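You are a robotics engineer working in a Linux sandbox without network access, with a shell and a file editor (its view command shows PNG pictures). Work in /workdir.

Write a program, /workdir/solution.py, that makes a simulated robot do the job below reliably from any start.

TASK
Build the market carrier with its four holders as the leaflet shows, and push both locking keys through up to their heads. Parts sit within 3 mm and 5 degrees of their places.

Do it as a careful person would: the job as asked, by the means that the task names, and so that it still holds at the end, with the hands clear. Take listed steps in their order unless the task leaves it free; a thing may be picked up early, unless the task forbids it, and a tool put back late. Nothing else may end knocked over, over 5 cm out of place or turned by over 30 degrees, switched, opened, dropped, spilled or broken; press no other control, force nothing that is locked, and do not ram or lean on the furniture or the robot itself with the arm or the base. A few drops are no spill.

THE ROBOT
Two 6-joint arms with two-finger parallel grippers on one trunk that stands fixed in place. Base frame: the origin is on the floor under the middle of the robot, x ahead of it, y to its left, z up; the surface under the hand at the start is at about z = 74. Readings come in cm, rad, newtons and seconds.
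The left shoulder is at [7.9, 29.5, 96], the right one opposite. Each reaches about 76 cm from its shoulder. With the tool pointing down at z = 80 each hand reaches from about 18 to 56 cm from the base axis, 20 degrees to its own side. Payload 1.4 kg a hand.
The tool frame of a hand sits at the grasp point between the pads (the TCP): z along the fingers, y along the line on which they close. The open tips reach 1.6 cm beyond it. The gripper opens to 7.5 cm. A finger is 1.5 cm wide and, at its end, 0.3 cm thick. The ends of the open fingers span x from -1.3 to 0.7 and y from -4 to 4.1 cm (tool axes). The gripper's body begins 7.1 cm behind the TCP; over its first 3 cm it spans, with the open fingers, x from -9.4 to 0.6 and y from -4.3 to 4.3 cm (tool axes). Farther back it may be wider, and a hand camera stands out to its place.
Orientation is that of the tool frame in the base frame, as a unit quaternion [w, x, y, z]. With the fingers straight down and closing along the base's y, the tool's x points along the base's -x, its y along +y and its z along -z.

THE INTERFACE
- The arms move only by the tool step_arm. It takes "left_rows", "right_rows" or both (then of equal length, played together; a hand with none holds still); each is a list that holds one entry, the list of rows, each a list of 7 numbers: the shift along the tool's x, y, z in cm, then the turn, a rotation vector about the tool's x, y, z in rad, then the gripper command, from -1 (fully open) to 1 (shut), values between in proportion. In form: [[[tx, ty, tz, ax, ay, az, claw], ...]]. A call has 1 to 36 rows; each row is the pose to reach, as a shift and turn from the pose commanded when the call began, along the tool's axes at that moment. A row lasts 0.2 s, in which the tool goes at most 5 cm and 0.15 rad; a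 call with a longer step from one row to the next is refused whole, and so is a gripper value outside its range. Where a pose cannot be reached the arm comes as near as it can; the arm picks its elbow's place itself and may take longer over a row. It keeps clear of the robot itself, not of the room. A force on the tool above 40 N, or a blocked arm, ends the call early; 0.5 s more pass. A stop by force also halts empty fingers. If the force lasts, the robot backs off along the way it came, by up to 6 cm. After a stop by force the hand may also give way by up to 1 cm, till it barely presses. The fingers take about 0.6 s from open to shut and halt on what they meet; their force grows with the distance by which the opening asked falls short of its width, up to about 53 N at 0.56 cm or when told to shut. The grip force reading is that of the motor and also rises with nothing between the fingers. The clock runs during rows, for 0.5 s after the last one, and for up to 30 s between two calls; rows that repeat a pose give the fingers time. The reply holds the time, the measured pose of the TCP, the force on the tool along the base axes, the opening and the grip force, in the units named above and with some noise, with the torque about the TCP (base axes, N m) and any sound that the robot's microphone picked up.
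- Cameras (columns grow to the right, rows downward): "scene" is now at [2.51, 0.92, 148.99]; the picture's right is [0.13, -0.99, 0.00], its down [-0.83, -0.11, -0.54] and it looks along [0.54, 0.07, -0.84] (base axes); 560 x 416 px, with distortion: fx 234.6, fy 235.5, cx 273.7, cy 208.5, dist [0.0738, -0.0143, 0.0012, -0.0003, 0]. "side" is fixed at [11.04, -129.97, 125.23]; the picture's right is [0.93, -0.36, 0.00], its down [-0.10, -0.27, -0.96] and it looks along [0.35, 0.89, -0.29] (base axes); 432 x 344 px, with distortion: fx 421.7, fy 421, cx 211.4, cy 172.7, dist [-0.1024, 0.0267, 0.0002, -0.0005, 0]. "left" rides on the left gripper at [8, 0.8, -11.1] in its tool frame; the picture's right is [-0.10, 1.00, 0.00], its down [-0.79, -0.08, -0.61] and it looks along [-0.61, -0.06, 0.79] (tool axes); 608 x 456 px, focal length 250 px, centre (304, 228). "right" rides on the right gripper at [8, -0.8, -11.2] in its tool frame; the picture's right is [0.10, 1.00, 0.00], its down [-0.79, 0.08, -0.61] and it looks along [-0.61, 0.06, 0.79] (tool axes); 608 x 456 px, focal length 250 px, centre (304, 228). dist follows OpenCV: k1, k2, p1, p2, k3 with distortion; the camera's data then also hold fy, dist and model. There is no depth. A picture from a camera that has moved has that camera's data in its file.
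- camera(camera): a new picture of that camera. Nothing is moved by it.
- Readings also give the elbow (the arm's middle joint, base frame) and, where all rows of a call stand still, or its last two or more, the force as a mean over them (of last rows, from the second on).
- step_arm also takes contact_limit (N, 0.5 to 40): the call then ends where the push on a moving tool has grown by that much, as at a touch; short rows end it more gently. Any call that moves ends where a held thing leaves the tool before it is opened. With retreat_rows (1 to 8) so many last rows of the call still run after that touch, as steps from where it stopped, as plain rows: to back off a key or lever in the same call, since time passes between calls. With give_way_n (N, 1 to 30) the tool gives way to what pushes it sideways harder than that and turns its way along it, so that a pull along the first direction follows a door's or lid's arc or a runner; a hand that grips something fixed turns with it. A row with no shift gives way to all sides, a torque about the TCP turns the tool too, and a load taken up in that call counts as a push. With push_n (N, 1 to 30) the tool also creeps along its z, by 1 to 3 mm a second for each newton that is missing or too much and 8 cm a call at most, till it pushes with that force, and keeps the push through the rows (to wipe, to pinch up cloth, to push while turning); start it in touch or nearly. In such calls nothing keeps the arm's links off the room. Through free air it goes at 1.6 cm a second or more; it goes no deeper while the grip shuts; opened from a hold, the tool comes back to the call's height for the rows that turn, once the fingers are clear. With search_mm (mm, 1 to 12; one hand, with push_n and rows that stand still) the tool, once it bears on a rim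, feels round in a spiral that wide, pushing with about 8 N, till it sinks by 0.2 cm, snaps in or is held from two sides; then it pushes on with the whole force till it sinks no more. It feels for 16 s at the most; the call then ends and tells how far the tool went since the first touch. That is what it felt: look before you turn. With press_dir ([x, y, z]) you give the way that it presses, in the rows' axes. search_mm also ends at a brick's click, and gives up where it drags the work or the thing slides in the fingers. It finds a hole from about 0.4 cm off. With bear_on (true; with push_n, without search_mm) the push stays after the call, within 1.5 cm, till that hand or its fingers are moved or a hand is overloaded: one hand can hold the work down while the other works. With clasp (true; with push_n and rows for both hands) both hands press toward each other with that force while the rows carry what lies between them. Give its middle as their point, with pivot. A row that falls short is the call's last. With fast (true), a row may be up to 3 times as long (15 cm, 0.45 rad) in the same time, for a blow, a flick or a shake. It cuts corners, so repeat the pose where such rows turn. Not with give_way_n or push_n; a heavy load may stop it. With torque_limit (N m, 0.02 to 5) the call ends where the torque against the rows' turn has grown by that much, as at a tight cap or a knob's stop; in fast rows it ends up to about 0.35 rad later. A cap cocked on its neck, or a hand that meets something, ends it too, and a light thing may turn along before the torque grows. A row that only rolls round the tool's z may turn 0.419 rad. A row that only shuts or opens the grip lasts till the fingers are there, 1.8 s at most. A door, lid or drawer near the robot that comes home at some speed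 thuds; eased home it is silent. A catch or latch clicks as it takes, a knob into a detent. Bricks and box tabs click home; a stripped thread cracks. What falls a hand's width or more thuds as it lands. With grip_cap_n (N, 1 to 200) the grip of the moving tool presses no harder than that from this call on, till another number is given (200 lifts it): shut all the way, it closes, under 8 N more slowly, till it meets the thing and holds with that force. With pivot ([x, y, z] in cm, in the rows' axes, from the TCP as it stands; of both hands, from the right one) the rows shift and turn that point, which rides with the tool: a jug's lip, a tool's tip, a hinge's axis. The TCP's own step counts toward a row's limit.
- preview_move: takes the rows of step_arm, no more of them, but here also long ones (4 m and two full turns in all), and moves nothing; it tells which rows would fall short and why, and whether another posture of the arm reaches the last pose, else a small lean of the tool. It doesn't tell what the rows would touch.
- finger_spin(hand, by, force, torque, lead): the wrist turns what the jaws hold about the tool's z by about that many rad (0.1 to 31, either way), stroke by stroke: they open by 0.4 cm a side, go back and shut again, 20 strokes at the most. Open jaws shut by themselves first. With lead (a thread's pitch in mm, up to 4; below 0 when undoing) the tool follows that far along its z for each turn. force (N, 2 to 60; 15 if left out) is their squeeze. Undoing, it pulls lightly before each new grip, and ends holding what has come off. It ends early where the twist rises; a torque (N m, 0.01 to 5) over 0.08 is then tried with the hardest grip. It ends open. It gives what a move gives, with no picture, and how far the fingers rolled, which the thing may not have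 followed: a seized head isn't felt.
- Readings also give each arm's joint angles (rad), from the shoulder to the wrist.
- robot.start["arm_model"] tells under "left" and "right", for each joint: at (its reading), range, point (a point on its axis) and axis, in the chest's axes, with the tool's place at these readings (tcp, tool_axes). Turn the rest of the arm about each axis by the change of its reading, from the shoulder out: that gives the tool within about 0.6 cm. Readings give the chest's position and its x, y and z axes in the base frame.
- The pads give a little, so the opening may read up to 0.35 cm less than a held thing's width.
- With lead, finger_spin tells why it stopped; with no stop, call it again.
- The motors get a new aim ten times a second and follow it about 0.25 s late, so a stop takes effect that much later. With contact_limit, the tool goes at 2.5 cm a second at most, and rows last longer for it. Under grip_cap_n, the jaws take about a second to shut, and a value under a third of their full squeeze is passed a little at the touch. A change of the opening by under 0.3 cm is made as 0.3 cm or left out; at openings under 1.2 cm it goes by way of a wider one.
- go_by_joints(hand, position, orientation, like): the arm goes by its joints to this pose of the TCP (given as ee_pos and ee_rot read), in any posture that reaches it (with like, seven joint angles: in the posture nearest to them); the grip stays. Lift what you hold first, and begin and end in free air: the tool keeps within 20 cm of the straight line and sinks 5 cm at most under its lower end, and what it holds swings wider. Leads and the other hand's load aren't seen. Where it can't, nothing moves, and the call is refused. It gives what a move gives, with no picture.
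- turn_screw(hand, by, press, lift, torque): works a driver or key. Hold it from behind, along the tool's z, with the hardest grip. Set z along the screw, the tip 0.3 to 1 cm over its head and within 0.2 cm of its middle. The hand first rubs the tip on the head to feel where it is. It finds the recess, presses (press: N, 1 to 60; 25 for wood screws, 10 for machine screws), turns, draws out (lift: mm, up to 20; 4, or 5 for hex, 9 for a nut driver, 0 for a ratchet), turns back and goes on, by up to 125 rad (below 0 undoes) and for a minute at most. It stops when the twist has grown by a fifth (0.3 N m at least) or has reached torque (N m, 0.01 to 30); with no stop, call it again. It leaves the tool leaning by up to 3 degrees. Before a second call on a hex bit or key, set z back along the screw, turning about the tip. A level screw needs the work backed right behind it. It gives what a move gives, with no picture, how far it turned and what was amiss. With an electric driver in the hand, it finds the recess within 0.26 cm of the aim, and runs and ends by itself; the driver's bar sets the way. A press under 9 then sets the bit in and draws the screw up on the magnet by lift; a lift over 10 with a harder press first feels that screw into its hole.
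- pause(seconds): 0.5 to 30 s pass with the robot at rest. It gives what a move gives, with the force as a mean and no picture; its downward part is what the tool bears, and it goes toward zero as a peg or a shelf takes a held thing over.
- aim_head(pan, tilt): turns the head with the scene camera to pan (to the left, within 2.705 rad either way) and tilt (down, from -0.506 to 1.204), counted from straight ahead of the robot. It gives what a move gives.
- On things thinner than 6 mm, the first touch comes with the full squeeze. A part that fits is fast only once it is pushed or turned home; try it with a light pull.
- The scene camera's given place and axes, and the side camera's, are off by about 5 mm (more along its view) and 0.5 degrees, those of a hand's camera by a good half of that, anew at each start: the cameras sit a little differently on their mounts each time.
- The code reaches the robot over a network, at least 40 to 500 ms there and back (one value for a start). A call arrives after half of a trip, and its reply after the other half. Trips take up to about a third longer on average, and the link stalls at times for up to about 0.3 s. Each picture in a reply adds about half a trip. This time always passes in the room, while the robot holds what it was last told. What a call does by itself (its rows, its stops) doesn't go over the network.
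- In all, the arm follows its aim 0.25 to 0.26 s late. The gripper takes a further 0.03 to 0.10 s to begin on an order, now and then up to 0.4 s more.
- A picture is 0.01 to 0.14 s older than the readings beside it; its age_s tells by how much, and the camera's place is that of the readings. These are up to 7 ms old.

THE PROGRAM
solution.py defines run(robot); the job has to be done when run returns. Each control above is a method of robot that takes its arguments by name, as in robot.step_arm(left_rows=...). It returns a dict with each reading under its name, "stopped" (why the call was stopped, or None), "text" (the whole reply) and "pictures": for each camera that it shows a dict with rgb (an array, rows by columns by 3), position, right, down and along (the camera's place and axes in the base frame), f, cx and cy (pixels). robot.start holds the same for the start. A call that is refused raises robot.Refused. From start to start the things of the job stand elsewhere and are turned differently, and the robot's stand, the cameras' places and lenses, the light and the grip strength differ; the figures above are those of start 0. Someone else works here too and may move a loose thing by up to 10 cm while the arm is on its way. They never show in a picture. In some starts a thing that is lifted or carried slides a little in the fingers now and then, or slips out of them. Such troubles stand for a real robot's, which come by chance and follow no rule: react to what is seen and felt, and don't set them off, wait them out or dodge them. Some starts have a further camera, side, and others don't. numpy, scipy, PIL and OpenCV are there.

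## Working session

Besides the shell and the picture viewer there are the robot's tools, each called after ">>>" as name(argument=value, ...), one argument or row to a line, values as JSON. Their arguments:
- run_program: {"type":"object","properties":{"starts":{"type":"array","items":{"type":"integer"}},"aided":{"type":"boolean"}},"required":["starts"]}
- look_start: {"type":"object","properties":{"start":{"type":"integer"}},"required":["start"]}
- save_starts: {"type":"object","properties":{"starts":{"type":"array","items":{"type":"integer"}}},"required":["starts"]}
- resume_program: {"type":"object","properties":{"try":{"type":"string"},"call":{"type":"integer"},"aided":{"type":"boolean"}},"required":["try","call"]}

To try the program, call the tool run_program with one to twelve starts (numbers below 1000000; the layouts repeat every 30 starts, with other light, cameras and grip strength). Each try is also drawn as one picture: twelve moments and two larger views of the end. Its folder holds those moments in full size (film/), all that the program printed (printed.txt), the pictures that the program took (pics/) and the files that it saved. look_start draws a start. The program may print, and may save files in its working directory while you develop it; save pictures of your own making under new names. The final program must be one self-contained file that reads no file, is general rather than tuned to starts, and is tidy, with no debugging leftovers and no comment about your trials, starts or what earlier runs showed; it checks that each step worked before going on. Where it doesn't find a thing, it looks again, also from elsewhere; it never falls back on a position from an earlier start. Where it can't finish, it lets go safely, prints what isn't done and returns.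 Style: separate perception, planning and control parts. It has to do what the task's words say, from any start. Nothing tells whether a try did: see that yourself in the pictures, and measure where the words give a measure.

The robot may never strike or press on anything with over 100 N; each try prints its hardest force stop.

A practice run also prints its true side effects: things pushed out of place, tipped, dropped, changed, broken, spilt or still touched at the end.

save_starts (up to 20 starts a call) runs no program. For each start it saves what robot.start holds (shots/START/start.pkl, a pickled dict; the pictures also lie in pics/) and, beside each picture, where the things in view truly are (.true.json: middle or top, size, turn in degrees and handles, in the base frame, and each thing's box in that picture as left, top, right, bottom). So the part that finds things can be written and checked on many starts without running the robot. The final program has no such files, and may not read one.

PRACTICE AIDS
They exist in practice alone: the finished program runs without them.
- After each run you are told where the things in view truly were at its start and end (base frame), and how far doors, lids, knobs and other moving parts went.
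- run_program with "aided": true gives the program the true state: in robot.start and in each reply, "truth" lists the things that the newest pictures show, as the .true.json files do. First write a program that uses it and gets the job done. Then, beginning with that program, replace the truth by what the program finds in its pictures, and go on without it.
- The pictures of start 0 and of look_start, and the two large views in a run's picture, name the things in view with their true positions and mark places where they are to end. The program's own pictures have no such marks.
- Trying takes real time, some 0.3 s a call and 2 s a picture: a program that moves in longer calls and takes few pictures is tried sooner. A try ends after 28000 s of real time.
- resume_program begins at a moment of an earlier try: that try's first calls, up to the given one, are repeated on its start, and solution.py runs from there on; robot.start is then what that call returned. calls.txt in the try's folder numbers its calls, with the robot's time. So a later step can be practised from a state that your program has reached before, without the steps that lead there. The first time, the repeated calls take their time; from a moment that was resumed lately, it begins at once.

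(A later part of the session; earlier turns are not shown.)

```bash
cd /workdir; cat src/g2_fitting.py src/g3_job.py
```

```text
# ======================================================================================
# The job: fitting a part into its seat
# ======================================================================================

SEATED = np.array([0.04, 0.04, 0.03, 0.008, 0.008, 0.008])


class Fitter(Handler):
    seats = ()

    def planned_pose(self, seat):
        return self.scene.pose(self.floor) @ seat.place

    def seat_pose(self, seat):
        """The seat as it has swayed with its bearers."""
        T, sways = self.planned_pose(seat), []
        for bearer in seat.bearers:
            planned = self.planned_pose(bearer)
            point = np.clip(apply(inverse(planned), T[:3, 3]), bearer.shape.low, bearer.shape.high)
            sways.append(apply(self.scene.pose(bearer.thing), point) - apply(planned, point))
        return shift(*np.mean(sways, 0)) @ T if sways else T

    def expect_sway(self):
        """The handle yields to the lightest touch, and stands up again by itself."""
        for seat in self.seats:
            if seat.thing and seat.shape in SWAY:
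                T = self.planned_pose(seat) @ shift(*-seat.inward * seat.short)
                self.scene.put(seat.thing, self.floor, T, SWAY[seat.shape], T)

    def offset(self, thing, seat):
        return inverse(self.seat_pose(seat)) @ self.scene.pose(thing)

    def short_of(self, thing, seat, goal=EYE):
        """How far the thing's outermost corner is short of a pose in its seat; infinite where it is beside that."""
        offset, corners = self.offset(thing, seat), cuboid(*np.c_[thing.shape.low, thing.shape.high][:2], [0])
        if np.linalg.norm(np.cross(offset[:3, 3] - goal[:3, 3], seat.inward)) > 0.5:
            return np.inf
        return ((apply(goal, corners) - apply(offset, corners)) @ seat.inward).max()

    def astray(self, seat):
        """Whether the seat's part is shifted or turned by more than its play there allows."""
        offset = inverse(self.planned_pose(seat)) @ self.scene.pose(seat.thing)
        off = np.linalg.norm(apply(offset, seat.shape.middle) - seat.shape.middle)
        return off > (0.27 if seat.shape in SWAY else 0.36) or separation(EYE, offset)[1] > (0.04 if seat.shape is CARD else 0.075)

    def post_lookout(self, hold, T, others):
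        """Bring the free hand's camera to where it sees the held thing at T. Returns the camera that now does."""
        hand = OTHER[hold.hand]
        self.arms[hand].opening = 0
        for q in self.planner.lookouts(hold, T, others)[:3]:
            with contextlib.suppress(Trouble):
                self.go(hand, q)
                return hand
        return "scene"

    def line_up(self, hold, seat, stop, lookout):
        """Bring the held thing to the start of its way in, by sight."""
        thing, arm = hold.thing, self.arms[hold.hand]
        arm.glide(self.tool_for(thing, self.seat_pose(seat) @ stop.pose))
        arm.keep_aim()
        for _ in range(3):
            self.watch(hold, lookout)
            goal, before = self.seat_pose(seat) @ stop.pose, arm.q
            arm.settle(self.tool_for(thing, goal), apply(goal, stop.point), lever=seat.lever)
            if travel(before, arm.q) < 1.0:
                break

    def work_in(self, hold, seat, stops, lookout):
        """Take the held thing along the stops. Returns whether it got to the last."""
        poses, forces, points = sampled(stops)
        T = self.seat_pose(seat)
        self.arms[hold.hand].bear(self.tool_for(hold.thing, T @ poses), [apply(T @ P, p) for P, p in zip(poses, points)],
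                                  forces @ T[:3, :3].T)
        self.scene.loosen(self.floor, lying(0.05, 0.004))
        self.scene.loosen(hold.thing, SLIP, self.scene.pads(hold.hand))
        self.expect_sway()
        self.watch(hold, lookout)
        return self.short_of(hold.thing, seat, stops[-1].pose) < stops[-1].slack

    def wiggle(self, hold, seat, lookout):
        """Press the thing in while a sideways push goes round and round, ever stronger."""
        here = self.offset(hold.thing, seat)
        stops = [Stop(here)]
        for angle in np.arange(16) * np.pi / 3:
            aside = np.array([np.cos(angle), np.sin(angle), 0]) * min(1.0, 0.4 + angle / 12)
            stops.append(Stop(shift(*0.25 * aside - 0.1 * UP) @ blend(here, shift(z=here[2, 3]), 0.7), 2.5 * aside - 3 * UP))
        return self.work_in(hold, seat, stops + [Stop(EYE, -5 * UP, slack=min(0.45, 0.4 * seat.depth))], lookout)

    def go_in(self, hold, seat, way, lookout):
        self.line_up(hold, seat, way[0], lookout)
        checks = [0] + [i for i, stop in enumerate(way) if stop.slack]
        if all(self.work_in(hold, seat, way[first:last + 1], lookout) for first, last in zip(checks, checks[1:])):
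            return True
        return not seat.bearers and any(self.wiggle(hold, seat, lookout) for _ in range(2))

    def draw_out(self, hold, seat):
        """Take the held thing straight back till it is clear of the seat, however that has swayed."""
        thing, arm, T = hold.thing, self.arms[hold.hand], self.planned_pose(seat)
        arm.relax()
        inward, here = T[:3, :3] @ seat.inward, self.scene.pose(thing)
        way = (here[:3, 3] - T[:3, 3]) @ inward + seat.depth + (1.7 if seat.shape is KEY else 1.2)
        arm.glide(self.tool_for(thing, shift(*-inward * way) @ here), step=0.3)
        self.expect_sway()

    def leave_in(self, hold, seat, lookout):
        """Set the handle upright if it has swayed, let go, and see that the thing has stayed."""
        thing, arm = hold.thing, self.arms[hold.hand]
        short = np.clip(self.short_of(thing, seat), 0, seat.depth)
        short, sinking = (short, 0.0) if seat.shape is KEY else (0.0, short)
        T = self.planned_pose(seat) @ shift(*-seat.inward * short)
        if seat.bearers:
            arm.relax()
            arm.glide(shift(*(T - self.scene.pose(thing))[:2, 3]) @ arm.tool(), step=0.2)
        try:
            self.let_go(hold, self.floor, T, SEATED * max(1, sinking / 0.1))
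        finally:
            if self.hold is None:
                seat.thing, seat.short = thing, short
                self.expect_sway()
        self.check(seat, [self.look(camera) for camera in (hold.hand, lookout)])

    def check(self, seat, pictures):
        """Empty the seat again unless the pictures show its part in it."""
        thing = seat.thing
        seen = any(thing in p.fits for p in pictures)
        short = self.short_of(thing, seat) if seen or not any(thing in p.misses for p in pictures) else np.inf
        if short > (seat.depth - 0.13 if seat.shape is KEY else 0.3):
            seat.thing, seat.short = None, 0.0
            if not seen:
                self.find_again(thing)
            raise Trouble(f"the {thing.name} has not stayed in its seat")
        if seat.shape is KEY:
            seat.short = max(short, 0)

    def insert(self, hold, seat):
        thing, arm = hold.thing, self.arms[hold.hand]
        if not any(self.carry(hold, lambda: self.seat_pose(seat) @ seat.approach) for _ in range(4)):
            raise Trouble("things keep going astray")
        T = self.seat_pose(seat)
        ways = self.planner.ranked_ways(hold, seat, T)
        drawn_off = self.tool_for(thing, T) @ shift(z=-3.5) @ thing.local
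        lookout = self.post_lookout(hold, T @ seat.mouth, [drawn_off] + [T @ way[0].pose for way in ways])
        self.watch(hold, lookout)
        for way in itertools.islice(itertools.cycle(ways), 12 if seat.bearers else 6):
            try:
                done = self.go_in(hold, seat, way, lookout)
            except Trouble:
                self.draw_out(hold, seat)
                raise
            if done:
                return self.leave_in(hold, seat, lookout)
            self.draw_out(hold, seat)
        arm.glide(self.tool_for(thing, self.seat_pose(seat) @ seat.approach))
        raise Trouble(f"the {thing.name} won't go into its seat")

    def squeeze_home(self, seat):
        """Press a started key home between two fingers, one on its head and one behind the tenon."""
        gap, T = opening(SQUEEZE_WIDTH + seat.short, TAKING_PLAY), self.seat_pose(seat)
        hold = self.planner.squeeze(seat.thing, T @ shift(-seat.short / 2), gap)
        self.reach(hold)
        arm = self.arms[hold.hand]
        start = arm.tool()
        try:
            for share in (0.4, 0.7, 1.0):
                arm.opening = gap + share * (SQUEEZE_WIDTH - 0.5 - gap)
                arm.glide(shift(*T[:3, 0] * share * seat.short / 2) @ start, step=0.15)
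            arm.set_opening(0)
            seat.short = np.clip(arm.gap + 0.15 - SQUEEZE_WIDTH, 0, seat.short)
        finally:
            self.draw_off(hold, opening(max(arm.gap, SQUEEZE_WIDTH), TAKING_PLAY))
            self.expect_sway()
        self.check(seat, [self.look(hold.hand)])
# ======================================================================================
# The job: the whole carrier
# ======================================================================================

LAST_PARTS = UPRIGHT, BAR, KEY


class Builder(Fitter):
    """Works through the leaflet. Destination is where the floor is yet to be slid to."""

    destination, rack_shoved = None, False

    def loose(self, shape=None):
        """The parts that are still to be fitted."""
        fitted = [seat.thing for seat in self.seats]
        return [t for t in self.scene.known(shape) if t not in fitted and t.shape not in (FLOOR, RACK)]

    def on_table(self):
        return [t for t in self.loose() if t.parent is None]

    def giving(self, thing, seat, T):
        return {hand: self.planner.giving(hand, thing, seat, T) for hand in SIDE}

    def put_by(self, plan):
        """Carry out a plan for putting a thing down elsewhere. Returns whether there was one."""
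        if plan and not self.skim(plan[0]):
            self.pick(plan[0])
            self.set_down(*plan)
        return plan is not None

    def site(self):
        """The floor's pose for the work, and the boxes that are to be kept free for it and the carrier."""
        floor = self.scene.pose(self.floor) if self.destination is None else self.destination
        return floor, self.planner.track(self.floor, floor) + moved_boxes(floor, CARRIER_BULK)

    def aside(self, thing, harmless=lambda: True, reserved=()):
        """A plan for putting a thing out of the carrier's way, ready for its seat; or None."""
        floor, kept = self.site()
        seat = next(seat for seat in self.seats if seat.shape is thing.shape and seat.thing is None)
        with self.planner.supposing(without=self.loose()):
            give = {hand: np.minimum(costs, 6) for hand, costs in self.giving(thing, seat, floor @ seat.place).items()}
        return self.planner.by_way_of_table(thing, give, [*kept, *reserved], harmless)

    def vacate_spot(self, thing):
        """Move a smaller part off a spot where this one could be put aside. Returns whether that could be done."""
        planner, smaller = self.planner, [t for t in self.on_table() if t.shape.radius < thing.shape.radius]
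        with planner.supposing(self.site()[1], smaller):
            spots = planner.spots(thing, thing.shape.stable[:1])
        groups = dict.fromkeys(tuple(planner.touched_by(moved_boxes(T, thing.shape.boxes), smaller, 1.6)) for T in spots)
        for group in sorted(filter(None, groups), key=len)[:8]:
            with planner.supposing(without=group):
                plan = self.aside(thing)
            if plan and any(self.put_by(self.aside(t, reserved=moved_boxes(plan[1], thing.shape.boxes))) for t in group):
                return True
        return False

    def blockers(self, place, works, wanted):
        """A few things near the place whose absence lets works() come true, none of them needless."""
        def works_without(things):
            with self.planner.supposing(without=things):
                return works()

        things = sorted((t for t in self.on_table() if t not in wanted),
                        key=lambda t: np.linalg.norm((self.scene.pose(t)[:3, 3] - place)[:2]) - t.shape.high[2])[:7]
        if not works_without(things):
            return []
        for thing in things[::-1]:
            rest = [t for t in things if t is not thing]
            things = rest if works_without(rest) else things
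        return things

    def make_room(self, place, works, wanted=()):
        """Move one of the things that keep works() from being true. Returns whether that could be done."""
        things = self.blockers(place, works, wanted)

        def harmless():
            with self.planner.supposing(without=things):
                return works()

        return (any(self.put_by(self.aside(thing, harmless)) for thing in things)
                or (len(wanted) < 2 and any(self.free(thing, wanted) for thing in things)))

    def free(self, thing, others=()):
        """Move one of the things that keep the hands from this one, or else shove it. Returns whether that could be done."""
        if self.planner.can_take(thing):
            return False
        if self.make_room(self.scene.pose(thing)[:3, 3], lambda: self.planner.can_take(thing), [thing, *others]):
            return True
        return thing.parent is None and any(self.shove_for(thing, moved) for moved in (thing, *self.bases_near(thing)))

    def bases_near(self, thing):
        """The floor, and the rack unless it has been shoved before, where they are right beside the thing."""
        return [base for base in (self.floor, self.stock.rack)[:2 - self.rack_shoved]
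                if self.planner.touched_by(moved_boxes(base.local, base.shape.boxes), [thing], 1.5)]

    def shove_for(self, thing, moved):
        """Shove a thing, or a base beside it a little, so that it is easier to take. Returns whether that could be done."""
        planner = self.planner
        shoves = [shove for hand in SIDE for shove in planner.shoves(hand, moved)
                  if moved is thing or np.linalg.norm(shove[1]) < (3 if moved.shape is RACK else 5)]
        with planner.supposing(self.site()[1] if self.destination is not None or thing.shape in LAST_PARTS else (), self.loose()):
            after = np.array([np.mean([planner.hindrance(thing, moved, end) for end in ends]) for _, _, ends in shoves])
            worthwhile = after < max(planner.hindrance(thing, moved, moved.local) - 0.2, 5)
        if worthwhile.any():
            costs = np.where(worthwhile, 2 * after, np.inf) + [hold.cost for hold, _, _ in shoves]
            self.shove(*shoves[costs.argmin()][:2])
            self.rack_shoved |= moved.shape is RACK
        return worthwhile.any()

    def clear_up(self, but=None):
        """One step toward having no fallen part, but one of this shape, lie on another. Returns whether nothing more can be done."""
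        for thing in self.on_table():
            others = [t for t in self.scene.known() if t not in (thing, self.stock.rack)]
            if (thing.shape is not but and not thing.shape.is_resting(thing.local)
                    and any(self.planner.touched_by(moved_boxes(self.scene.pose(t), t.shape.boxes), [thing], 0.6) for t in others)
                    and self.put_by(self.aside(thing))):
                return False
        return True

    def draw_in(self):
        """One step toward having the floor within reach. Returns whether nothing more can be done for that."""
        for goal in self.planner.workplaces(self.floor):
            self.destination = goal
            in_way = self.planner.touched_by(self.planner.track(self.floor, goal), self.on_table(), 1.5)
            if not in_way:
                self.slide_floor(goal)
                break
            thing = max(in_way, key=lambda t: t.shape.radius)
            if self.put_by(self.aside(thing)) or self.free(thing) or self.vacate_spot(thing):
                return False
        self.destination = None
        return True

    def set_out(self):
        """One step toward having the last parts where the carrier won't hem them in. Returns whether they are."""
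        with self.planner.supposing(moved_boxes(self.scene.pose(self.floor), CARRIER_BULK), self.loose()):
            hemmed = [t for t in self.on_table() if t.shape in LAST_PARTS and not self.planner.can_take(t, askew=False)]
        return not any(self.put_by(self.aside(thing)) or (thing.local[2, 2] < 0.9 and self.free(thing)) for thing in hemmed)

    def found_elsewhere(self, thing):
        """Look closely for a fitted part. Returns whether it turns up away from its seat; else it counts as hidden there."""
        T = self.scene.pose(thing)
        if not self.confirm(thing):
            self.search_round({thing: T})
            if not thing.known or mismatch(thing.shape, self.scene.pose(thing), T) < 1:
                self.scene.put(thing, self.floor, T, SEATED, T)
        thing.doubt = 0
        return thing.parent is not self.floor

    def fill(self, seat):
        """One step toward having the seat filled. Returns whether it is."""
        if seat.thing is not None and (seat.thing.missed > 1 or (seat.thing.doubt > 2 and self.found_elsewhere(seat.thing))):
            seat.thing, seat.short = None, 0.0
            raise Trouble(f"a {NAMES[seat.shape]} has left its seat")
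        uppermost = all(s.thing is None or s.shape is seat.shape for s in self.seats[self.seats.index(seat):])
        if seat.thing is not None and uppermost and seat.shape not in SWAY and self.astray(seat):
            seat.thing = None
            raise Trouble(f"a {NAMES[seat.shape]} stands askew")
        if seat.thing is not None:
            if seat.short > HOME_SLACK / 2:
                self.squeeze_home(seat)
            return seat.short < HOME_SLACK
        if self.clear_up(seat.shape):
            self.fetch(seat)
        return False

    def fit(self, seat, hold, *passing):
        """Take a part and fit it, with the other hand if a pose and a hold for passing it on are given."""
        if self.skim(hold):
            return
        self.pick(hold)
        if passing:
            self.pass_on(hold, *passing)
        self.insert(self.hold, seat)

    def bring(self, seat, things, give):
        """Fit one of these parts by one of the given grasps, or do something that makes that possible. Returns whether it did."""
        planner, goal = self.planner, self.seat_pose(seat) @ seat.last
        holds = [hold for thing in things for hold in [planner.direct(thing, goal, give)] if hold]
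        if holds:
            self.fit(seat, min(holds, key=lambda hold: hold.cost))
        if holds or any(self.put_by(planner.by_way_of_table(thing, give)) for thing in things):
            return True
        for plan in filter(None, (planner.by_way_of_air(thing, goal, give) for thing in things)):
            self.fit(seat, *plan)
            return True
        onward = {hand: grasps(seat.shape).costs + 5 * (give[hand].min() < give[OTHER[hand]].min()) for hand in SIDE}
        return any(map(self.free, things)) or any(
            self.put_by(planner.righting(thing) or planner.by_way_of_table(thing, onward)) or self.vacate_spot(thing) for thing in things)

    def uncover(self, seat, works):
        """Take a later part out again that keeps works() from being true. Returns whether that could be done."""
        for later in self.seats[:self.seats.index(seat):-1]:
            with self.planner.supposing(without=[later.thing]):
                in_way = later.thing is not None and works()
            if in_way:
                thing, later.thing = later.thing, None
                return self.put_by(self.aside(thing))
        return False

    def fetch(self, seat):
        """One step toward having a part in the seat, if possible one that sits askew in the carrier or lies on something."""
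        def rank(thing):
            return 0 if thing.parent is self.floor else 1 if thing.parent is None and not thing.shape.is_resting(thing.local) else 2

        def in_reach():
            return min(costs.min() for costs in self.giving(things[0], seat, T).values()) < np.inf

        T, things = self.seat_pose(seat), sorted(self.loose(seat.shape), key=rank)
        if not in_reach():
            if not (self.make_room(T[:3, 3], in_reach) or self.uncover(seat, in_reach)):
                raise Trouble(f"the {things[0].name}'s seat is out of reach")
            return
        groups = [list(group) for _, group in itertools.groupby(things, rank)]
        if not any(self.bring(seat, group, self.giving(group[0], seat, T)) for group in groups):
            raise Trouble(f"no way to take the {things[0].name}")

    def fill_all(self, seats):
        """One step on the first of these seats that isn't filled, or on the last if its part is in hand. Returns whether all are."""
        if self.hold is not None:
            self.insert(self.hold, seats[-1])
        return all(self.fill(seat) for seat in seats)

    def still_holds(self, hold):
        """Whether the thing is in the fingers at all, however far it has slid there."""
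        as_planned, gap = self.fingers_hold(hold), self.arms[hold.hand].gap
        if gap > EMPTY_GAP and not as_planned:
            hold.width = max(hold.width, gap + 0.1)
            hold.narrower = hold.width - gap - 0.1
            self.scene.loosen(hold.thing, 50 * SLIP, self.scene.pads(hold.hand))
            self.look(hold.hand)
        return gap > EMPTY_GAP

    def recover(self):
        """After a mishap: free the hands, but for the card, which can't stand, and find what is not where it was."""
        hold = self.hold
        if hold is not None and self.still_holds(hold):
            self.park(OTHER[hold.hand])
            if hold.thing.shape is not CARD:
                self.set_down(hold, self.planner.resting_place(hold))
        elif hold is not None:
            self.hold, arm = None, self.arms[hold.hand]
            self.scene.put(hold.thing, None, self.planner.landing(hold.thing), lying(3, 1))
            if self.planner.space(hold.hand, arm.gap).gaps(arm.model.solve(shift(z=LIFT) @ arm.tool()))[0] > 0.5:
                arm.glide(shift(z=LIFT) @ arm.tool())
            self.find_again(hold.thing)
        self.park_both()
        self.look("scene")
        self.find_again(*(thing for thing in (self.floor, self.stock.rack, *self.loose()) if thing.missed))
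        self.search_table()

    def persist(self, step, *arguments):
        """Repeat a step till it tells that it is done, recovering from each mishap."""
        mishaps, trouble, self.excused = 0, None, []
        for _ in range(25):
            try:
                if trouble:
                    self.recover()
                trouble = None
                if step(*arguments):
                    return
            except Trouble as error:
                print("Mishap:", error)
                for hand, arm in self.arms.items():
                    self.planner.shunned[hand].append(arm.tool())
                mishaps, trouble = mishaps + 1, error
                if mishaps > 8:
                    raise
        raise Trouble("the work makes no headway")

    def misplaced(self):
        """Look the carrier over. Returns the seats whose parts are not in place."""
        self.expect_sway()
        top = apply(self.scene.pose(self.floor), (0, 0, 15))
        for hand, side in SIDE.items():
            self.park_both()
            for way in ((-0.8, 0.3 * side, 0.7), (-0.1, 0.5 * side, 1)):
                self.look_from(hand, top, way, 28)
        return [seat for seat in self.seats if self.astray(seat) or seat.thing.missed]

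    def straighten(self, seat):
        """Take hold of the bar or the card, and set it upright."""
        thing, here = seat.thing, self.scene.pose(seat.thing)
        costs = {hand: (self.planner.rate(hand, thing, [here], TAKING_PLAY) + grasps(seat.shape).costs)[None] for hand in SIDE}
        hold = self.planner.hold(thing, costs, [])
        if hold is None:
            raise Trouble(f"no way to take hold of the {thing.name}")
        self.grip(hold)
        arm, goal = self.arms[hold.hand], hold.tool(self.planned_pose(seat))
        try:
            arm.glide(goal, step=0.2)
            arm.settle(goal, goal[:3, 3])
            arm.relax()
        finally:
            self.draw_off(hold, hold.gap)

    def finish(self):
        """One step toward having every part in place. Returns whether nothing more can be done for that."""
        wrong = self.misplaced()
        if not self.fill_all(self.seats):
            return False
        for seat in wrong:
            if seat.shape in (BAR, KEY, CARD) and seat.touch_ups < 3:
                seat.touch_ups += 1
                if seat.shape is KEY:
                    self.check(seat, [])
                    self.fill(seat)
                else:
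                    self.straighten(seat)
                return False
        for seat in wrong:
            print(f"Not in place: a {NAMES[seat.shape]}")
        return True

    def build(self):
        self.survey()
        self.search_table()
        self.seats = leaflet_seats(np.sign(self.scene.pose(self.floor)[0, 1]))
        self.persist(self.clear_up)
        self.persist(self.draw_in)
        for count, seat in enumerate(self.seats):
            if seat.shape is not self.seats[count - 1].shape:
                self.persist(self.set_out)
            self.persist(self.fill_all, self.seats[:count + 1])
        self.persist(self.finish)

    def stand_clear(self):
        """Put down what is held, and take both hands away."""
        with contextlib.suppress(Trouble):
            if self.hold is not None and self.still_holds(self.hold):
                self.set_down(self.hold, self.planner.resting_place(self.hold))
        with contextlib.suppress(Trouble):
            self.park_both()


def run(robot):
    builder = Builder(robot)
    try:
        builder.build()
    except Trouble as trouble:
        left = [NAMES[seat.shape] for seat in builder.seats if seat.thing is None or seat.short > HOME_SLACK]
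        print(f"Not finished: {trouble}. Still to be fitted: {', '.join(left) if builder.seats else 'all parts'}.")
    builder.stand_clear()
```

```bash
cd /workdir; cat src/g0_survey.py src/d1_scene.py
```

```text
# ======================================================================================
# The job: moving about and getting to know the table
# ======================================================================================

class Explorer:
    """Moves the arms through free air and looks at things."""

    def __init__(self, robot):
        self.rig = Rig(robot)
        self.scene, self.arms = self.rig.scene, self.rig.arms
        self.planner = Planner(self.scene, self.rig.lenses)
        self.stock = Stock(self.scene)
        self.floor = self.stock.floor
        self.excused = []

    def go(self, hand, q, short=0.0):
        """Take the arm on a clear path to these motor angles, or till so short of them."""
        arm = self.arms[hand]
        space = self.planner.space(hand, max(arm.gap, arm.opening))
        for margin in (2.2, 1.2, 0.6) if space.gaps(q, with_load=False)[0] > -0.5 else ():
            path = find_path(space, arm.q, q, self.planner.rng, margin)
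            if path is not None:
                arm.follow(timed(space, path, short))
                return arm.keep_aim()
        self.planner.shunned[hand].append(arm.model.tool(q))
        raise Trouble(f"no clear path for the {hand} arm")

    def park(self, hand):
        if travel(self.arms[hand].q, PARKED) > 5:
            self.go(hand, PARKED)

    def park_both(self):
        """Either arm may stand in the other's way."""
        with contextlib.suppress(Trouble):
            self.park("left")
        self.park("right")
        self.park("left")

    def look(self, camera):
        picture = self.rig.photo(camera)
        self.scene.observe(picture)
        return picture

    def look_from(self, hand, target, side, distance, around=10.0):
        """A picture of the target from about that side, or None where the camera can't get there."""
        for scatter in (0.15, 0.4):
            for q in self.planner.viewpoints(hand, np.asarray(target, float), side, distance, scatter, around=around)[:2]:
                with contextlib.suppress(Trouble):
                    self.go(hand, q)
                    return self.look(hand)
        return None

    def find_floor(self):
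        for hand, arm in self.arms.items():
            arm.follow(np.linspace(arm.q, arm.q - (0, 0.4, 0, 0, 0, 0), 9)[1:])
            arm.opening = 0
        self.park_both()
        for pan, tilt in ((0, 0.95), (0.15, 0.85), (-0.15, 1.05)):
            self.rig.note(self.rig.robot.aim_head(pan=pan, tilt=tilt))
            picture = self.rig.photo("scene")
            if self.stock.find_floor(picture):
                return picture
        raise Trouble("the carrier floor is nowhere to be seen")

    def tour(self):
        """Pictures from high above: of the floor from several sides, then of the table's ends."""
        middle, pictures = self.scene.pose(self.floor)[:3, 3], []
        for hand, side in SIDE.items():
            for offset, way, distance in [((0, 0), (-0.2, 0.3), 42), ((-5, 0), (-0.7, 0), 42), ((-10, 8), (0.2, 0.3), 40),
                                          ((-12, 32), (0.3, -0.3), 42), ((2, 36), (-0.6, -0.4), 44),
                                          ((12, 38), (-0.3, -0.1), 40), ((-4, 42), (-0.1, -0.4), 42), ((-16, 38), (0, 0), 40)]:
                target = middle + (offset[0], side * offset[1], 0)
                pictures.append(self.look_from(hand, target, (way[0], side * way[1], 1), distance, 14))
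            self.park(hand)
        return [picture for picture in pictures if picture is not None]

    def survey(self):
        pictures = [self.find_floor(), *self.tour()]
        self.scene.review(pictures)
        self.stock.find_furniture(pictures)
        self.stock.take(pictures)
        self.planner.room = surroundings(self.stock.table) + [(self.stock.leaflet @ T, half) for T, half in LEAFLET.boxes]
        self.planner.unexplored = []
        for thing in self.scene.known():
            if thing.parent is None and thing.local[2, 2] < 0.99:
                self.confirm(thing)

    def views(self, target, distance):
        """Pictures of a place from several sides, by a free hand if one is near enough."""
        hand = "left" if target[1] > 0 else "right"
        if self.scene.held(hand) is not None and abs(target[1]) < 22:
            hand = OTHER[hand]
        self.park(OTHER[hand])
        pictures = [self.look_from(hand, target, side, distance)
                    for side in ((-0.1, 0, 1), (0.15, 0.45, 1), (-0.55, 0, 1), (0.15, -0.45, 1))]
        return [picture for picture in pictures if picture is not None]

    def confirm(self, thing):
        """Whether new pictures bear out where a thing seems to have been found; if not, it is missing again."""
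        pictures = self.views(apply(self.scene.pose(thing), thing.shape.middle), 30)
        shares = [p.fits[thing].share if thing in p.fits else 0.3 for p in pictures if thing in (*p.fits, *p.misses)]
        evidence = sum(p.fits[thing].hits - 0.5 * p.fits[thing].count for p in pictures if thing in p.fits)
        own = sum((self.scene.own_marks(p, thing) - 0.53).sum() for p in pictures if thing in p.fits and thing.parent is None)
        if sum(shares) <= 0.6 * len(shares) or evidence < 6 or own < 0:
            self.stock.reject(thing)
        return thing.known

    def search(self, places, boxes):
        """Look at one place after the other till no part is missing; they may stand anywhere in the boxes."""
        overview, self.stock.rejected = self.look("scene"), []
        with self.planner.supposing(boxes):
            for place in places:
                missing = self.stock.missing()
                pictures = [overview, *self.views(place, 34)] if missing else []
                for _ in range(3 if missing else 0):
                    self.stock.search(pictures, place=place)
                    missing = [t for t in missing if t.known and t.parent is None and not self.confirm(t)]
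                    if not missing:
                        break

    def search_round(self, poses):
        """Look for these things round the poses that they had. Returns their places."""
        places = [apply(T, thing.shape.middle) for thing, T in poses.items()]
        for thing in poses:
            thing.local = None
        self.search(places, [span(x - 15, x + 15, y - 15, y + 15, 60, z + t.shape.middle[2]) for t, (x, y, z) in zip(poses, places)])
        return places

    def search_table(self, near=None):
        """Search all of the table for what is missing, first near this place or near things of its kind."""
        missing = self.stock.missing()
        if missing:
            if near is None:
                near = np.mean([self.scene.pose(t)[:3, 3] for t in self.scene.known(missing[0].shape) or [self.floor]], 0)
            places = [np.r_[self.stock.table + (x, y), TABLE_TOP] for y in (42, 21, 0, -21, -42) for x in (-24, -6, 12)]
            self.search(sorted(places, key=lambda place: np.linalg.norm(place - near)),
                        [span(14, 110, -70, 70, 60, TABLE_TOP + max(t.shape.high[2] for t in missing))])
        if self.stock.missing():
            raise Trouble(f"a {self.stock.missing()[0].name} can't be found")

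    def find_base(self, base):
        """Look for the floor or the rack, which take along what is on them. Returns a picture of it."""
        hand = next(hand for hand in SIDE if self.scene.held(hand) is None)
        for camera in ("scene", *SIDE):
            self.scene.loosen(base, lying(4.0, 0.2))
            if base in self.look(camera).fits:
                break
        self.park_both()
        self.scene.loosen(base, lying(0.5, 0.03))
        picture = self.look_from(hand, self.scene.pose(base)[:3, 3], (-0.4, 0, 1), 38) or self.look("scene")
        if base not in picture.fits:
            base.missed = 1
            raise Trouble(f"the {base.name} can't be found")
        return picture

    def on_its_base(self, thing):
        """Whether a second look shows the thing in its place in the rack or the carrier."""
        if thing.parent is self.stock.rack:
            return thing not in self.find_base(thing.parent).misses
        return thing.parent is self.floor and self.confirm(thing)

    def find_again(self, *things):
        """Look for things that are not where they were."""
        lost = {}
        for thing in things:
            thing.missed, T = 0, self.scene.pose(thing)
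            if thing.shape in (FLOOR, RACK):
                self.find_base(thing)
            elif not self.on_its_base(thing):
                lost[thing] = T
        if lost:
            self.search_table(self.search_round(lost)[0])

    def heed(self, *pictures):
        """Find the things on the table that these pictures miss. Returns whether the arms had to look for any."""
        lost = {t: self.scene.pose(t) for t in self.scene.known() if t.parent is None and t not in self.excused
                and any(t in p.misses for p in pictures) and not any(t in p.fits for p in pictures)}
        self.find_again(*lost)
        self.excused += [t for t, T in lost.items() if mismatch(t.shape, self.scene.pose(t), T) < 0.7]
        return bool(lost)
# ======================================================================================
# Perception: one estimate of arms, cameras and parts together
# ======================================================================================

def lying(slide, spin):
    """Spreads of a thing that lies flat on something and is this uncertain in place and heading."""
    return np.array([slide, slide, 0.015, 0.002, 0.002, spin])


IN_RACK = np.array([0.1, 0.08, 0.02, 0.03, 0.03, 0.006])
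SLIP = np.array([0.04, 0.003, 0.04, 0.002, 0.015, 0.002])


class Thing:
    """A part. It rides on its parent: a hand, another thing, or None for the table.

    Surety is the evidence that it is not the other way up. Missed counts the latest pictures that showed
    the bare table in its place, and doubt grows with each picture that fails to show it.
    """

    def __init__(self, name, shape, slot):
        self.name, self.shape, self.slot = name, shape, slot
        self.parent = self.local = None
        self.seen = self.missed = self.doubt = 0
        self.surety = np.inf

    @property
    def known(self):
        return self.local is not None


class Scene:
    """A Kalman filter over the errors of both arms, the head camera and every part's pose."""

    SLOTS = {"left": slice(0, 36), "right": slice(36, 72), "scene": slice(72, 78)}
    SPREAD = np.r_[ArmModel.SPREAD, ArmModel.SPREAD, 0.5, 0.5, 0.9, [0.009] * 3, np.zeros(6 * 20)]

    def __init__(self, seats, postures):
        self.arms = {hand: ArmModel(hand, seats[hand]) for hand in SIDE}
        self.head = np.zeros(6)
        self.postures = dict(postures)
        self.things, self.furniture = [], []
        self.rng = np.random.default_rng(1)
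        self.covariance = np.diag(self.SPREAD ** 2)

    # ---- where things are, and how that depends on the errors

    def tool(self, hand, postures=None):
        return self.arms[hand].tool(*(postures or self.postures)[hand][:2])

    def pads(self, hand):
        return self.tool(hand) @ shift(*PAD_MIDDLE)

    def pose(self, item, postures=None):
        """The pose of a thing, of a hand, or of the base frame (None)."""
        if item is None:
            return EYE
        if item in SIDE:
            return self.tool(item, postures)
        return self.pose(item.parent, postures) @ item.local

    def sensitivity(self, item, postures=None):
        """The motion, in the base frame, of a thing or hand for each of the errors."""
        out = np.zeros((6, len(self.covariance)))
        if item in SIDE:
            out[:, self.SLOTS[item]] = self.arms[item].sensitivity(*(postures or self.postures)[item][:2])
        elif item is not None:
            out = self.sensitivity(item.parent, postures)
            out[:, item.slot] = adjoint(self.pose(item, postures))
        return out

    def camera(self, picture):
        if picture.camera in SIDE:
            return self.tool(picture.camera, picture.postures) @ self.arms[picture.camera].seat()
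        return picture.given @ from_vector(self.head)

    def camera_sensitivity(self, picture):
        slot, in_hand = self.SLOTS[picture.camera], picture.camera in SIDE
        out = self.sensitivity(picture.camera if in_hand else None, picture.postures)
        out[:, slot][:, ArmModel.SEAT if in_hand else slice(6)] = adjoint(self.camera(picture))
        return out

    def known(self, shape=None):
        return [t for t in self.things if t.known and shape in (None, t.shape)]

    def held(self, hand):
        return next((thing for thing in self.known() if thing.parent == hand), None)

    def robot_screens(self, picture):
        """The robot's own parts that can stand before a camera."""
        out = [(TRUNK_SOLID, EYE, 0.3)]
        for hand, (q, drive, gap) in picture.postures.items():
            *limbs, tool = self.arms[hand].links(q, drive)
            own = hand == picture.camera
            out += [(solid, T, 0.0) for solid, T in zip(LIMB_SOLIDS, limbs)]
            out += [(FINGER_SOLIDS[side], tool @ shift(y=side * gap / 2), 0.13 if own else 0.3) for side in (-1, 1)]
            out += [(PALM_SOLID, tool, 0.0)] + ([] if own else [(CAMERA_SOLID, tool, 0.0)])
        return out

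    def screens(self, picture):
        """For each known thing, and for the robot and the furniture under None: what it may hide."""
        out = {thing: [(thing.shape, self.pose(thing, picture.postures), -0.01)] for thing in self.known()}
        return {None: self.robot_screens(picture) + self.furniture, **out}

    # ---- changes

    def add(self, name, shape):
        first = 78 + 6 * len(self.things)
        self.things.append(Thing(name, shape, slice(first, first + 6)))
        return self.things[-1]

    def put(self, thing, parent, T, spreads, axes=None):
        """Start afresh on a thing: it rides on the parent, at the pose T in the base frame."""
        thing.parent, thing.local = parent, inverse(self.pose(parent)) @ T
        thing.seen = thing.missed = 0
        self.covariance[thing.slot] = self.covariance[:, thing.slot] = 0
        self.loosen(thing, spreads, axes)

    def stir(self, thing, spreads, axes=None):
        """The covariance of a motion of the thing, about its origin and the base's axes unless others are given."""
        T, rows = self.pose(thing), np.zeros((len(self.covariance), 6))
        rows[thing.slot] = adjoint(inverse(T) @ (shift(*T[:3, 3]) if axes is None else axes)) * spreads
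        return rows @ rows.T

    def loosen(self, thing, spreads, axes=None):
        self.covariance += self.stir(thing, spreads, axes)

    def mishap(self, thing, hands):
        """The covariance for when the thing was shifted, or one of these hands stands off its model."""
        if thing.parent in SIDE:
            out = self.stir(thing, 10 * SLIP, self.pads(thing.parent))
        elif thing.parent is None and thing.shape.is_resting(thing.local):
            out = self.stir(thing, lying(0.4, 0.3 / thing.shape.radius))
        else:
            spreads = 0.25 * wobble(np.maximum(-thing.shape.low, thing.shape.high))
            wedged = thing.shape in (BLOCK, HOLDER) and thing.seen >= 2
            out = self.stir(thing, spreads * (not wedged), self.pose(thing))
        for hand in hands:
            out[self.drift(hand), self.drift(hand)] += (3 * ArmModel.SPREAD[ArmModel.DRIFT]) ** 2
        return out

    def drift(self, hand):
        return np.arange(len(self.covariance))[self.SLOTS[hand]][ArmModel.DRIFT]

    def moved(self, postures):
        """The arms now stand so; their drift is forgotten as far as they have gone."""
        for hand, (q, _, _) in postures.items():
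            before = self.postures[hand][0]
            kept = np.exp(-np.abs(q - before) / 0.1 - travel(q, before) / 40)
            drift = self.drift(hand)
            self.arms[hand].errors[ArmModel.DRIFT] *= kept
            self.covariance[drift] *= kept[:, None]
            self.covariance[:, drift] *= kept
            self.covariance[drift, drift] += (1 - kept ** 2) * ArmModel.SPREAD[ArmModel.DRIFT] ** 2
        self.postures = dict(postures)

    def correct(self, change):
        for hand, arm in self.arms.items():
            arm.errors += change[self.SLOTS[hand]]
        self.head += change[self.SLOTS["scene"]]
        for thing in self.known():
            thing.local = thing.local @ from_vector(change[thing.slot])

    # ---- pictures

    def sight(self, picture, thing, screens, motion=EYE):
        others = [s for owner, group in screens.items() if owner is not thing for s in group]
        return Sight(picture, self.camera(picture), thing.shape, self.pose(thing, picture.postures) @ motion, others)

    def weigh(self, picture, thing, screens):
        """Let the few edges that tell which way up a thing is have their say, and turn it over if they speak against it."""
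        overturn = thing.shape.overturn
        for sign, motion in ((1, EYE), (-1, overturn)):
            sight = self.sight(picture, thing, screens, motion)
            telling = cKDTree(apply(overturn, thing.shape.edges)).query(sight.points)[0] > 0.35
            if telling.any():
                _, offsets, clear = sight.measure(EYE, 1.5)
                thing.surety += sign * (clear * np.exp(-0.5 * offsets ** 2) - 0.3)[telling].sum()
        if thing.surety < 0:
            thing.local, thing.surety = thing.local @ overturn, -thing.surety
            self.covariance[thing.slot] = adjoint(overturn) @ self.covariance[thing.slot]
            self.covariance[:, thing.slot] = self.covariance[:, thing.slot] @ adjoint(overturn).T

    def observe(self, picture, things=None):
        """Learn from a picture, and note in it the things that it showed and those that it should have."""
        screens = self.screens(picture)
        sights = {thing: self.sight(picture, thing, screens) for thing in things or self.known()}
        fits, misses = {}, []
        for thing in sorted(sights, key=lambda t: -len(sights[t])):
            sight = sights[thing]
            if len(sight) < 12:
                break
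            unsure = [] if any(t.parent not in SIDE for t in fits) else list(SIDE.keys() & {picture.camera})
            fit = self.match(sight, thing, unsure)
            if fit and self.shifted(sight, fit) > 5:
                screens = self.screens(picture)
                sights = {t: self.sight(picture, t, screens) for t in sights}
                fit = self.match(sights[thing], thing, unsure) if len(sights[thing]) >= 12 else None
            if fit:
                fits[thing] = fit
                thing.seen, thing.missed, thing.doubt = thing.seen + 1, 0, max(thing.doubt - (fit.hits >= 20), 0)
                if thing.surety < 30 and thing.parent not in SIDE:
                    self.weigh(picture, thing, screens)
            elif len(sight) >= 25 and not (thing.shape is CARD and sight.is_sliver()):
                misses.append(thing)
                bare = sight.bare(EYE)
                thing.missed += bare.sum() > 0.4 * len(bare) + 2
                thing.doubt = min(thing.doubt + 1, 5)
        picture.pose, picture.fits, picture.misses = self.camera(picture), fits, misses

    def own_marks(self, picture, thing):
        """The marks of a thing in a picture, but for those that other things' edges would give without it."""
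        fit, screens = picture.fits[thing], [s for owner, group in self.screens(picture).items() if owner is not thing for s in group]
        others = [Sight(picture, picture.pose, t.shape, self.pose(t, picture.postures), screens) for t in self.known() if t is not thing]
        return fit.marks[~fit.sights[0].shared(from_vector(fit.motion), others)]

    def review(self, pictures):
        """Learn everything anew from these pictures, starting from the present estimate."""
        now = self.postures
        self.covariance = np.diag(self.SPREAD ** 2)
        for thing in self.known():
            self.loosen(thing, IN_RACK if thing.parent else lying(0.3, 0.3 / thing.shape.radius))
        for picture in pictures:
            self.moved(picture.postures)
            self.observe(picture)
        self.moved(now)

    @staticmethod
    def shifted(sight, fit):
        """How many pixels the fit moved the edges."""
        return np.linalg.norm(sight.traced(from_vector(fit.motion))[0] - sight.traced(EYE)[0], axis=1).mean()

    def match(self, sight, thing, unsure):
        """Fit one thing to a picture and, if it is there, update the estimate; a long step moves the mean only."""
        picture = sight.picture
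        T = self.pose(thing, picture.postures)
        sight.relative = inverse(self.camera(picture)) @ T
        rows = adjoint(inverse(T)) @ (self.sensitivity(thing, picture.postures) - self.camera_sensitivity(picture))
        middle = adjoint(shift(*sight.points.mean(0)))
        blur = np.linalg.norm(apply(sight.relative, sight.points.mean(0))) / picture.focal[0]
        noise = middle * np.r_[[0.01 + 0.12 * blur] * 3, [0.0008 + 0.12 * blur / thing.shape.radius] * 3]
        expected = rows @ self.covariance @ rows.T + noise @ noise.T
        fit = Fit([sight], expected, self.rng)
        if fit.share < 0.65 and len(sight) >= 25:
            mishap = self.mishap(thing, unsure)
            wider = expected + rows @ mishap @ rows.T
            other = Fit([sight], wider, self.rng)
            if other.share > max(0.55, fit.share + 0.15) and other.stands():
                fit, expected = other, wider
                self.covariance += mishap
        if fit.share < 0.42 + 2 / len(sight) or not fit.stands() or fit.surprise > 45:
            return None
        gain = self.covariance @ rows.T @ fit.prior
        self.correct(gain @ fit.motion)
        if self.shifted(sight, fit) <= 5:
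            self.covariance -= gain @ (expected - np.linalg.inv(fit.prior + fit.information)) @ gain.T
            self.covariance = (self.covariance + self.covariance.T) / 2
        return fit
```

```bash
cd /workdir; grep -n "def " src/e2_planner.py; grep -n "def resting_place" -A32 src/e2_planner.py; grep -n "def lookouts" -A32 src/e2_planner.py; grep -n "def spots" -A28 src/e2_planner.py; cat src/c0_shape.py
```

```text
29:    def tool(self, T):
34:    def chosen(self):
39:def opening(width, play):
43:def stretch(q):
48:def twisted(tools, angle):
54:def shoved(shape, T, point, step, count, readiness):
64:def surroundings(middle):
71:def moved_boxes(T, boxes):
75:def timed(space, path, short=0.0):
91:    def __init__(self, scene, lenses):
99:    def supposing(self, boxes=(), without=()):
108:    def boxes(self, without=()):
114:    def space(self, hand, gap, without=(), other_q=None):
125:    def viewpoints(self, hand, target, side, distance, scatter, strictness=4.0, around=0.0):
148:    def rate(self, hand, thing, poses, play, wanted=None, twist=0.0):
169:    def failures(self, hand, tools):
173:    def retreat(self, hand, thing, T, grasp, gap, twist=0.0, other_q=PARKED):
190:    def taking(self, hand, thing, T, wanted=None, twists=TWISTS[:1]):
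199:    def any_taking(self, thing, askew=True):
207:    def giving(self, hand, thing, seat, T):
216:    def hold(self, thing, costs, goals):
233:    def spare(self, hand, thing, tool, way, gap):
239:    def direct(self, thing, T, give):
245:    def can_take(self, thing, askew=True):
248:    def spots(self, thing, rests):
260:    def leaving(self, hand, thing, spot, wanted):
264:    def by_way_of_table(self, thing, give, reserved=(), harmless=lambda: True, rests=None):
289:    def righting(self, thing):
298:    def nearer(self, hold):
310:    def meetings(self, thing, first, take, give):
325:    def by_way_of_air(self, thing, goal, give):
344:    def beside(self, space, thing):
357:    def facing(self, thing, tools, step):
367:    def shoves(self, hand, thing):
391:    def hindrance(self, thing, moved, T):
401:    def over_table(self, points):
405:    def resting_place(self, hold):
419:    def landing(self, thing):
424:    def track(self, floor, goal):
428:    def touched_by(self, boxes, things, margin):
432:    def workplaces(self, floor):
436:        def cost(goal):
445:    def squeeze(self, key, T, gap):
462:    def ranked_ways(self, hold, seat, T):
474:    def lookouts(self, hold, T, others):
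405:    def resting_place(self, hold):
406-        """A spot at which the hand can put down what it holds, if possible so that it can be taken again."""
407-        thing, hand, slid, found = hold.thing, hold.hand, inverse(hold.grasp @ hold.thing.local), []
408-        for rests in (thing.shape.stable, thing.shape.rests):
409-            for spot in self.spots(thing, rests)[:600]:
410-                cost, gap = self.leaving(hand, thing, spot @ slid, hold.chosen).min(), opening(hold.width, LEAVING_PLAY)
411-                if cost < np.inf and self.retreat(hand, thing, spot @ slid, hold.grasp, gap) is not None:
412-                    found.append((cost + 2 * (spot[2, 2] < 0.9), spot))
413-                if len(found) >= 12:
414-                    break
415-            if found:
416-                return min(found, key=lambda item: item[0])[1]
417-        raise Trouble(f"there is no place to put the {thing.name} down")
418-
419-    def landing(self, thing):
420-        """About where a thing that has left a hand comes down."""
421-        fall = np.array([shift(z=-depth) for depth in np.arange(0, 60, 0.5)]) @ self.scene.pose(thing)
422-        return fall[(Obstacles(self.boxes([thing])).gaps(fall, thing.shape.spheres) < 0).argmax()]
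423-
424-    def track(self, floor, goal):
425-        """Boxes that the floor passes through when it slides to the goal."""
426-        return [box for T in blend(self.scene.pose(floor), goal, np.linspace(0, 1, 5)) for box in moved_boxes(T, FLOOR.boxes)]
427-
428-    def touched_by(self, boxes, things, margin):
429-        obstacles = Obstacles(boxes)
430-        return [t for t in things if obstacles.gaps(self.scene.pose(t)[None], t.shape.spheres)[0] < margin]
431-
432-    def workplaces(self, floor):
433-        """Poses of the floor at which the arms reach all of its seats: the best, and some that leave more room before it."""
434-        here, others = self.scene.pose(floor), [t for t in self.scene.known() if t.parent is None and t is not floor]
435-
436-        def cost(goal):
437-            in_way = self.touched_by(self.track(floor, goal), others, 1.5)
474:    def lookouts(self, hold, T, others):
475-        """Postures from which the free hand sees the held thing at T well and from another side, the best first.
476-
477-        They also leave room for holding it at the other poses.
478-        """
479-        scene, thing, hand = self.scene, hold.thing, OTHER[hold.hand]
480-        working = scene.arms[hold.hand].solve(T @ inverse(thing.local))
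481-        target = apply(T, thing.shape.middle * (1, 1, 0.6))
482-        other_side = unit(apply(T @ inverse(thing.local), scene.arms[hold.hand].seat()[:3, 3]) - target)
483-        for distance in (19 + 0.5 * thing.shape.radius, 34):
484-            views = self.viewpoints(hand, target, (-0.5, 0.6 * SIDE[hand], 0.7), distance, 0.55, 0.0)
485-            for q in (working, *scene.arms[hold.hand].solve(np.array(others) @ inverse(thing.local))):
486-                views = views[self.space(hand, 0, [], q).gaps(views) > 3.0]
487-            if len(views):
488-                break
489-        merits = []
490-        for q in views[:25]:
491-            picture = self.lenses[hand]
492-            picture.postures = {hand: (q, 0.0, 0.0), hold.hand: (working, 0.0, hold.width)}
493-            screens = scene.screens(picture)
494-            seen = [len(scene.sight(picture, t, screens)) for t in (thing, scene.things[0])]
495-            side = unit(scene.camera(picture)[:3, 3] - target)
496-            merits.append(seen[0] * min(seen[1] + 20, 120) * np.linalg.norm(np.cross(side, other_side)))
497-        return views[np.argsort(merits)[::-1]]
248:    def spots(self, thing, rests):
249-        """Poses at which the thing could rest on the table, well clear of all else; many lie square to the robot."""
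250-        count, shape = 8000, thing.shape
251-        places = np.c_[self.rng.uniform((23, -50), (58, 50), (count, 2)), np.full(count, TABLE_TOP)]
252-        headings = self.rng.integers(4, size=count) * np.pi / 2 + self.rng.normal(size=count) * self.rng.choice((0.05, 1), count)
253-        poses = turn(2, headings, places) @ self.rng.choice([rest @ twin for rest in rests for twin in shape.twins], count)
254-        table, half = self.room[0]
255-        corners = (apply(poses, cuboid(*np.c_[shape.low, shape.high])) - table[:3, 3])[..., :2]
256-        poses[:, :2, 3] += np.maximum(1 - half[:2] - corners.min(1), 0) + np.minimum(half[:2] - 1 - corners.max(1), 0)
257-        gaps = Obstacles(self.boxes([thing])[1:]).gaps(poses, shape.spheres, 3.0)
258-        return poses[np.argsort(-gaps, kind="stable")[:(gaps > 1.3).sum()]]
259-
260-    def leaving(self, hand, thing, spot, wanted):
261-        """Costs of the wanted grasps for putting the thing down at the spot."""
262-        return self.rate(hand, thing, [spot, shift(z=LIFT) @ spot], LEAVING_PLAY, wanted)
263-
264-    def by_way_of_table(self, thing, give, reserved=(), harmless=lambda: True, rests=None):
265-        """A hold, and a spot from which one of the given grasps can take the thing on; or None.
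266-
267-        The spot lies outside the reserved boxes, and harmless() is true with the thing there.
268-        """
269-        take, found = self.any_taking(thing), []
270-        if take is None:
271-            return None
272-        with self.supposing(reserved):
273-            spots = np.vstack([self.spots(thing, rests or thing.shape.stable)[:800] for _ in range(5)])
274-        for tried, spot in enumerate(spots):
275-            if sum(ready for _, ready, *_ in found) >= 8 or len(found) >= (60 if tried < 800 else 2):
276-                break
# ======================================================================================
# The parts' shapes
# ======================================================================================

def both(half, middle=0.0):
    return middle - half, middle + half


def cuboid(x, y, z):
    return np.array(list(itertools.product(x, y, z)), float)


def frustum(low_half, low, high_half, high):
    return np.vstack([cuboid(both(low_half[0]), both(low_half[1]), [low]),
                      cuboid(both(high_half[0]), both(high_half[1]), [high])])


def carved(bounds, holes):
    """Cuboids that together make up a cuboid less the holes; all are given by their bounds."""
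    pieces = [np.array(bounds, float)]
    for hole in np.array(holes, float):
        whole, pieces = pieces, []
        for piece in whole:
            if np.any(piece[:, 0] >= hole[:, 1]) or np.any(piece[:, 1] <= hole[:, 0]):
                pieces.append(piece)
                continue
            for axis, end in itertools.product((2, 1, 0), (0, 1)):
                if piece[axis, 0] < hole[axis, end] < piece[axis, 1]:
                    pieces.append(piece.copy())
                    pieces[-1][axis, 1 - end] = piece[axis, end] = hole[axis, end]
    return [cuboid(*piece) for piece in pieces]


def faces(corners):
    """Planes (normal, offset) of the corners' convex hull, with the normals pointing out."""
    planes = ConvexHull(corners).equations
    same = np.abs(planes[:, None] - planes).max(2) < 1e-4
    return planes[same.argmax(1) == np.arange(len(planes))]


class Solid:
    """A body made of convex pieces, each given by its corners."""

    def __init__(self, pieces):
        self.pieces = pieces
        planes = [faces(corners) for corners in pieces]
        most = max(len(p) for p in planes)
        self.planes = np.array([np.resize(p, (most, 4)) for p in planes], np.float32)
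        self.bounds = np.array([(corners.min(0), corners.max(0)) for corners in pieces])
        self.corners = np.vstack(pieces)
        self.low, self.high = self.corners.min(0), self.corners.max(0)
        self.middle = (self.low + self.high) / 2
        self.radius = np.linalg.norm(self.high - self.middle)

    def heights(self, points):
        return np.moveaxis(self.planes[..., :3] @ points.T.astype(np.float32), -1, 0) + self.planes[..., 3]

    def distance(self, points):
        """About how far the points lie outside; negative inside."""
        def nearest(batch):
            beyond = np.maximum(self.bounds[:, 0] - batch[:, None], batch[:, None] - self.bounds[:, 1])
            from_bounds = np.linalg.norm(np.maximum(beyond, 0), axis=2) + np.minimum(beyond.max(2), 0)
            return np.maximum(self.heights(batch).max(2), from_bounds).min(1)

        return in_batches(nearest, points, 2000)

    def entry(self, eye, points, margin=-0.01):
        """The share of each way from the eye to a point at which it enters the grown body, or inf."""
        rays = points - eye
        along = np.clip(rays @ (self.middle - eye) / (rays * rays).sum(1), 0, 1)
        near = np.linalg.norm(eye + along[:, None] * rays - self.middle, axis=1) < self.radius + 2 * abs(margin)
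        out = np.full(len(points), np.inf)
        if near.any():
            first, last = self.heights(eye[None]) - margin, self.heights(points[near]) - margin
            rise = last - first
            crossing = -first / np.where(rise == 0, 1e-9, rise)
            enter = np.maximum(np.where(rise < 0, crossing, 0).max(2), 0)
            leave = np.minimum(np.where(rise >= 0, crossing, 1).min(2), 1)
            out[near] = np.where(enter < leave, enter, np.inf).min(1)
        return out

    def creases(self, step):
        """Points along the body's edges, and the edges' directions there."""
        points, directions = [], []
        for corners in self.pieces:
            planes = faces(corners)
            on = np.abs(corners @ planes[:, :3].T + planes[:, 3]) < 1e-3
            for i, j in itertools.combinations(range(len(corners)), 2):
                length = np.linalg.norm(corners[j] - corners[i])
                if (on[i] & on[j]).sum() >= 2 and length > 0.25:
                    count = int(length / step) + 1
                    t = 0.5 + (np.arange(count) + 0.5 - count / 2) / count * (length - 0.15) / length
                    points.append(corners[i] + t[:, None] * (corners[j] - corners[i]))
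                    directions.append(np.tile((corners[j] - corners[i]) / length, (count, 1)))
        points, directions = np.vstack(points), np.vstack(directions)
        across = unit(np.cross(directions, (0.31, 0.53, 0.79)))
        filled = np.mean([self.distance(points + 0.02 * (np.cos(a) * across + np.sin(a) * np.cross(directions, across))) < 0
                          for a in np.arange(36) * np.pi / 18], 0)
        keep = (np.abs(filled - 0.5) > 0.06) & (filled < 0.92)
        return points[keep], directions[keep]
```

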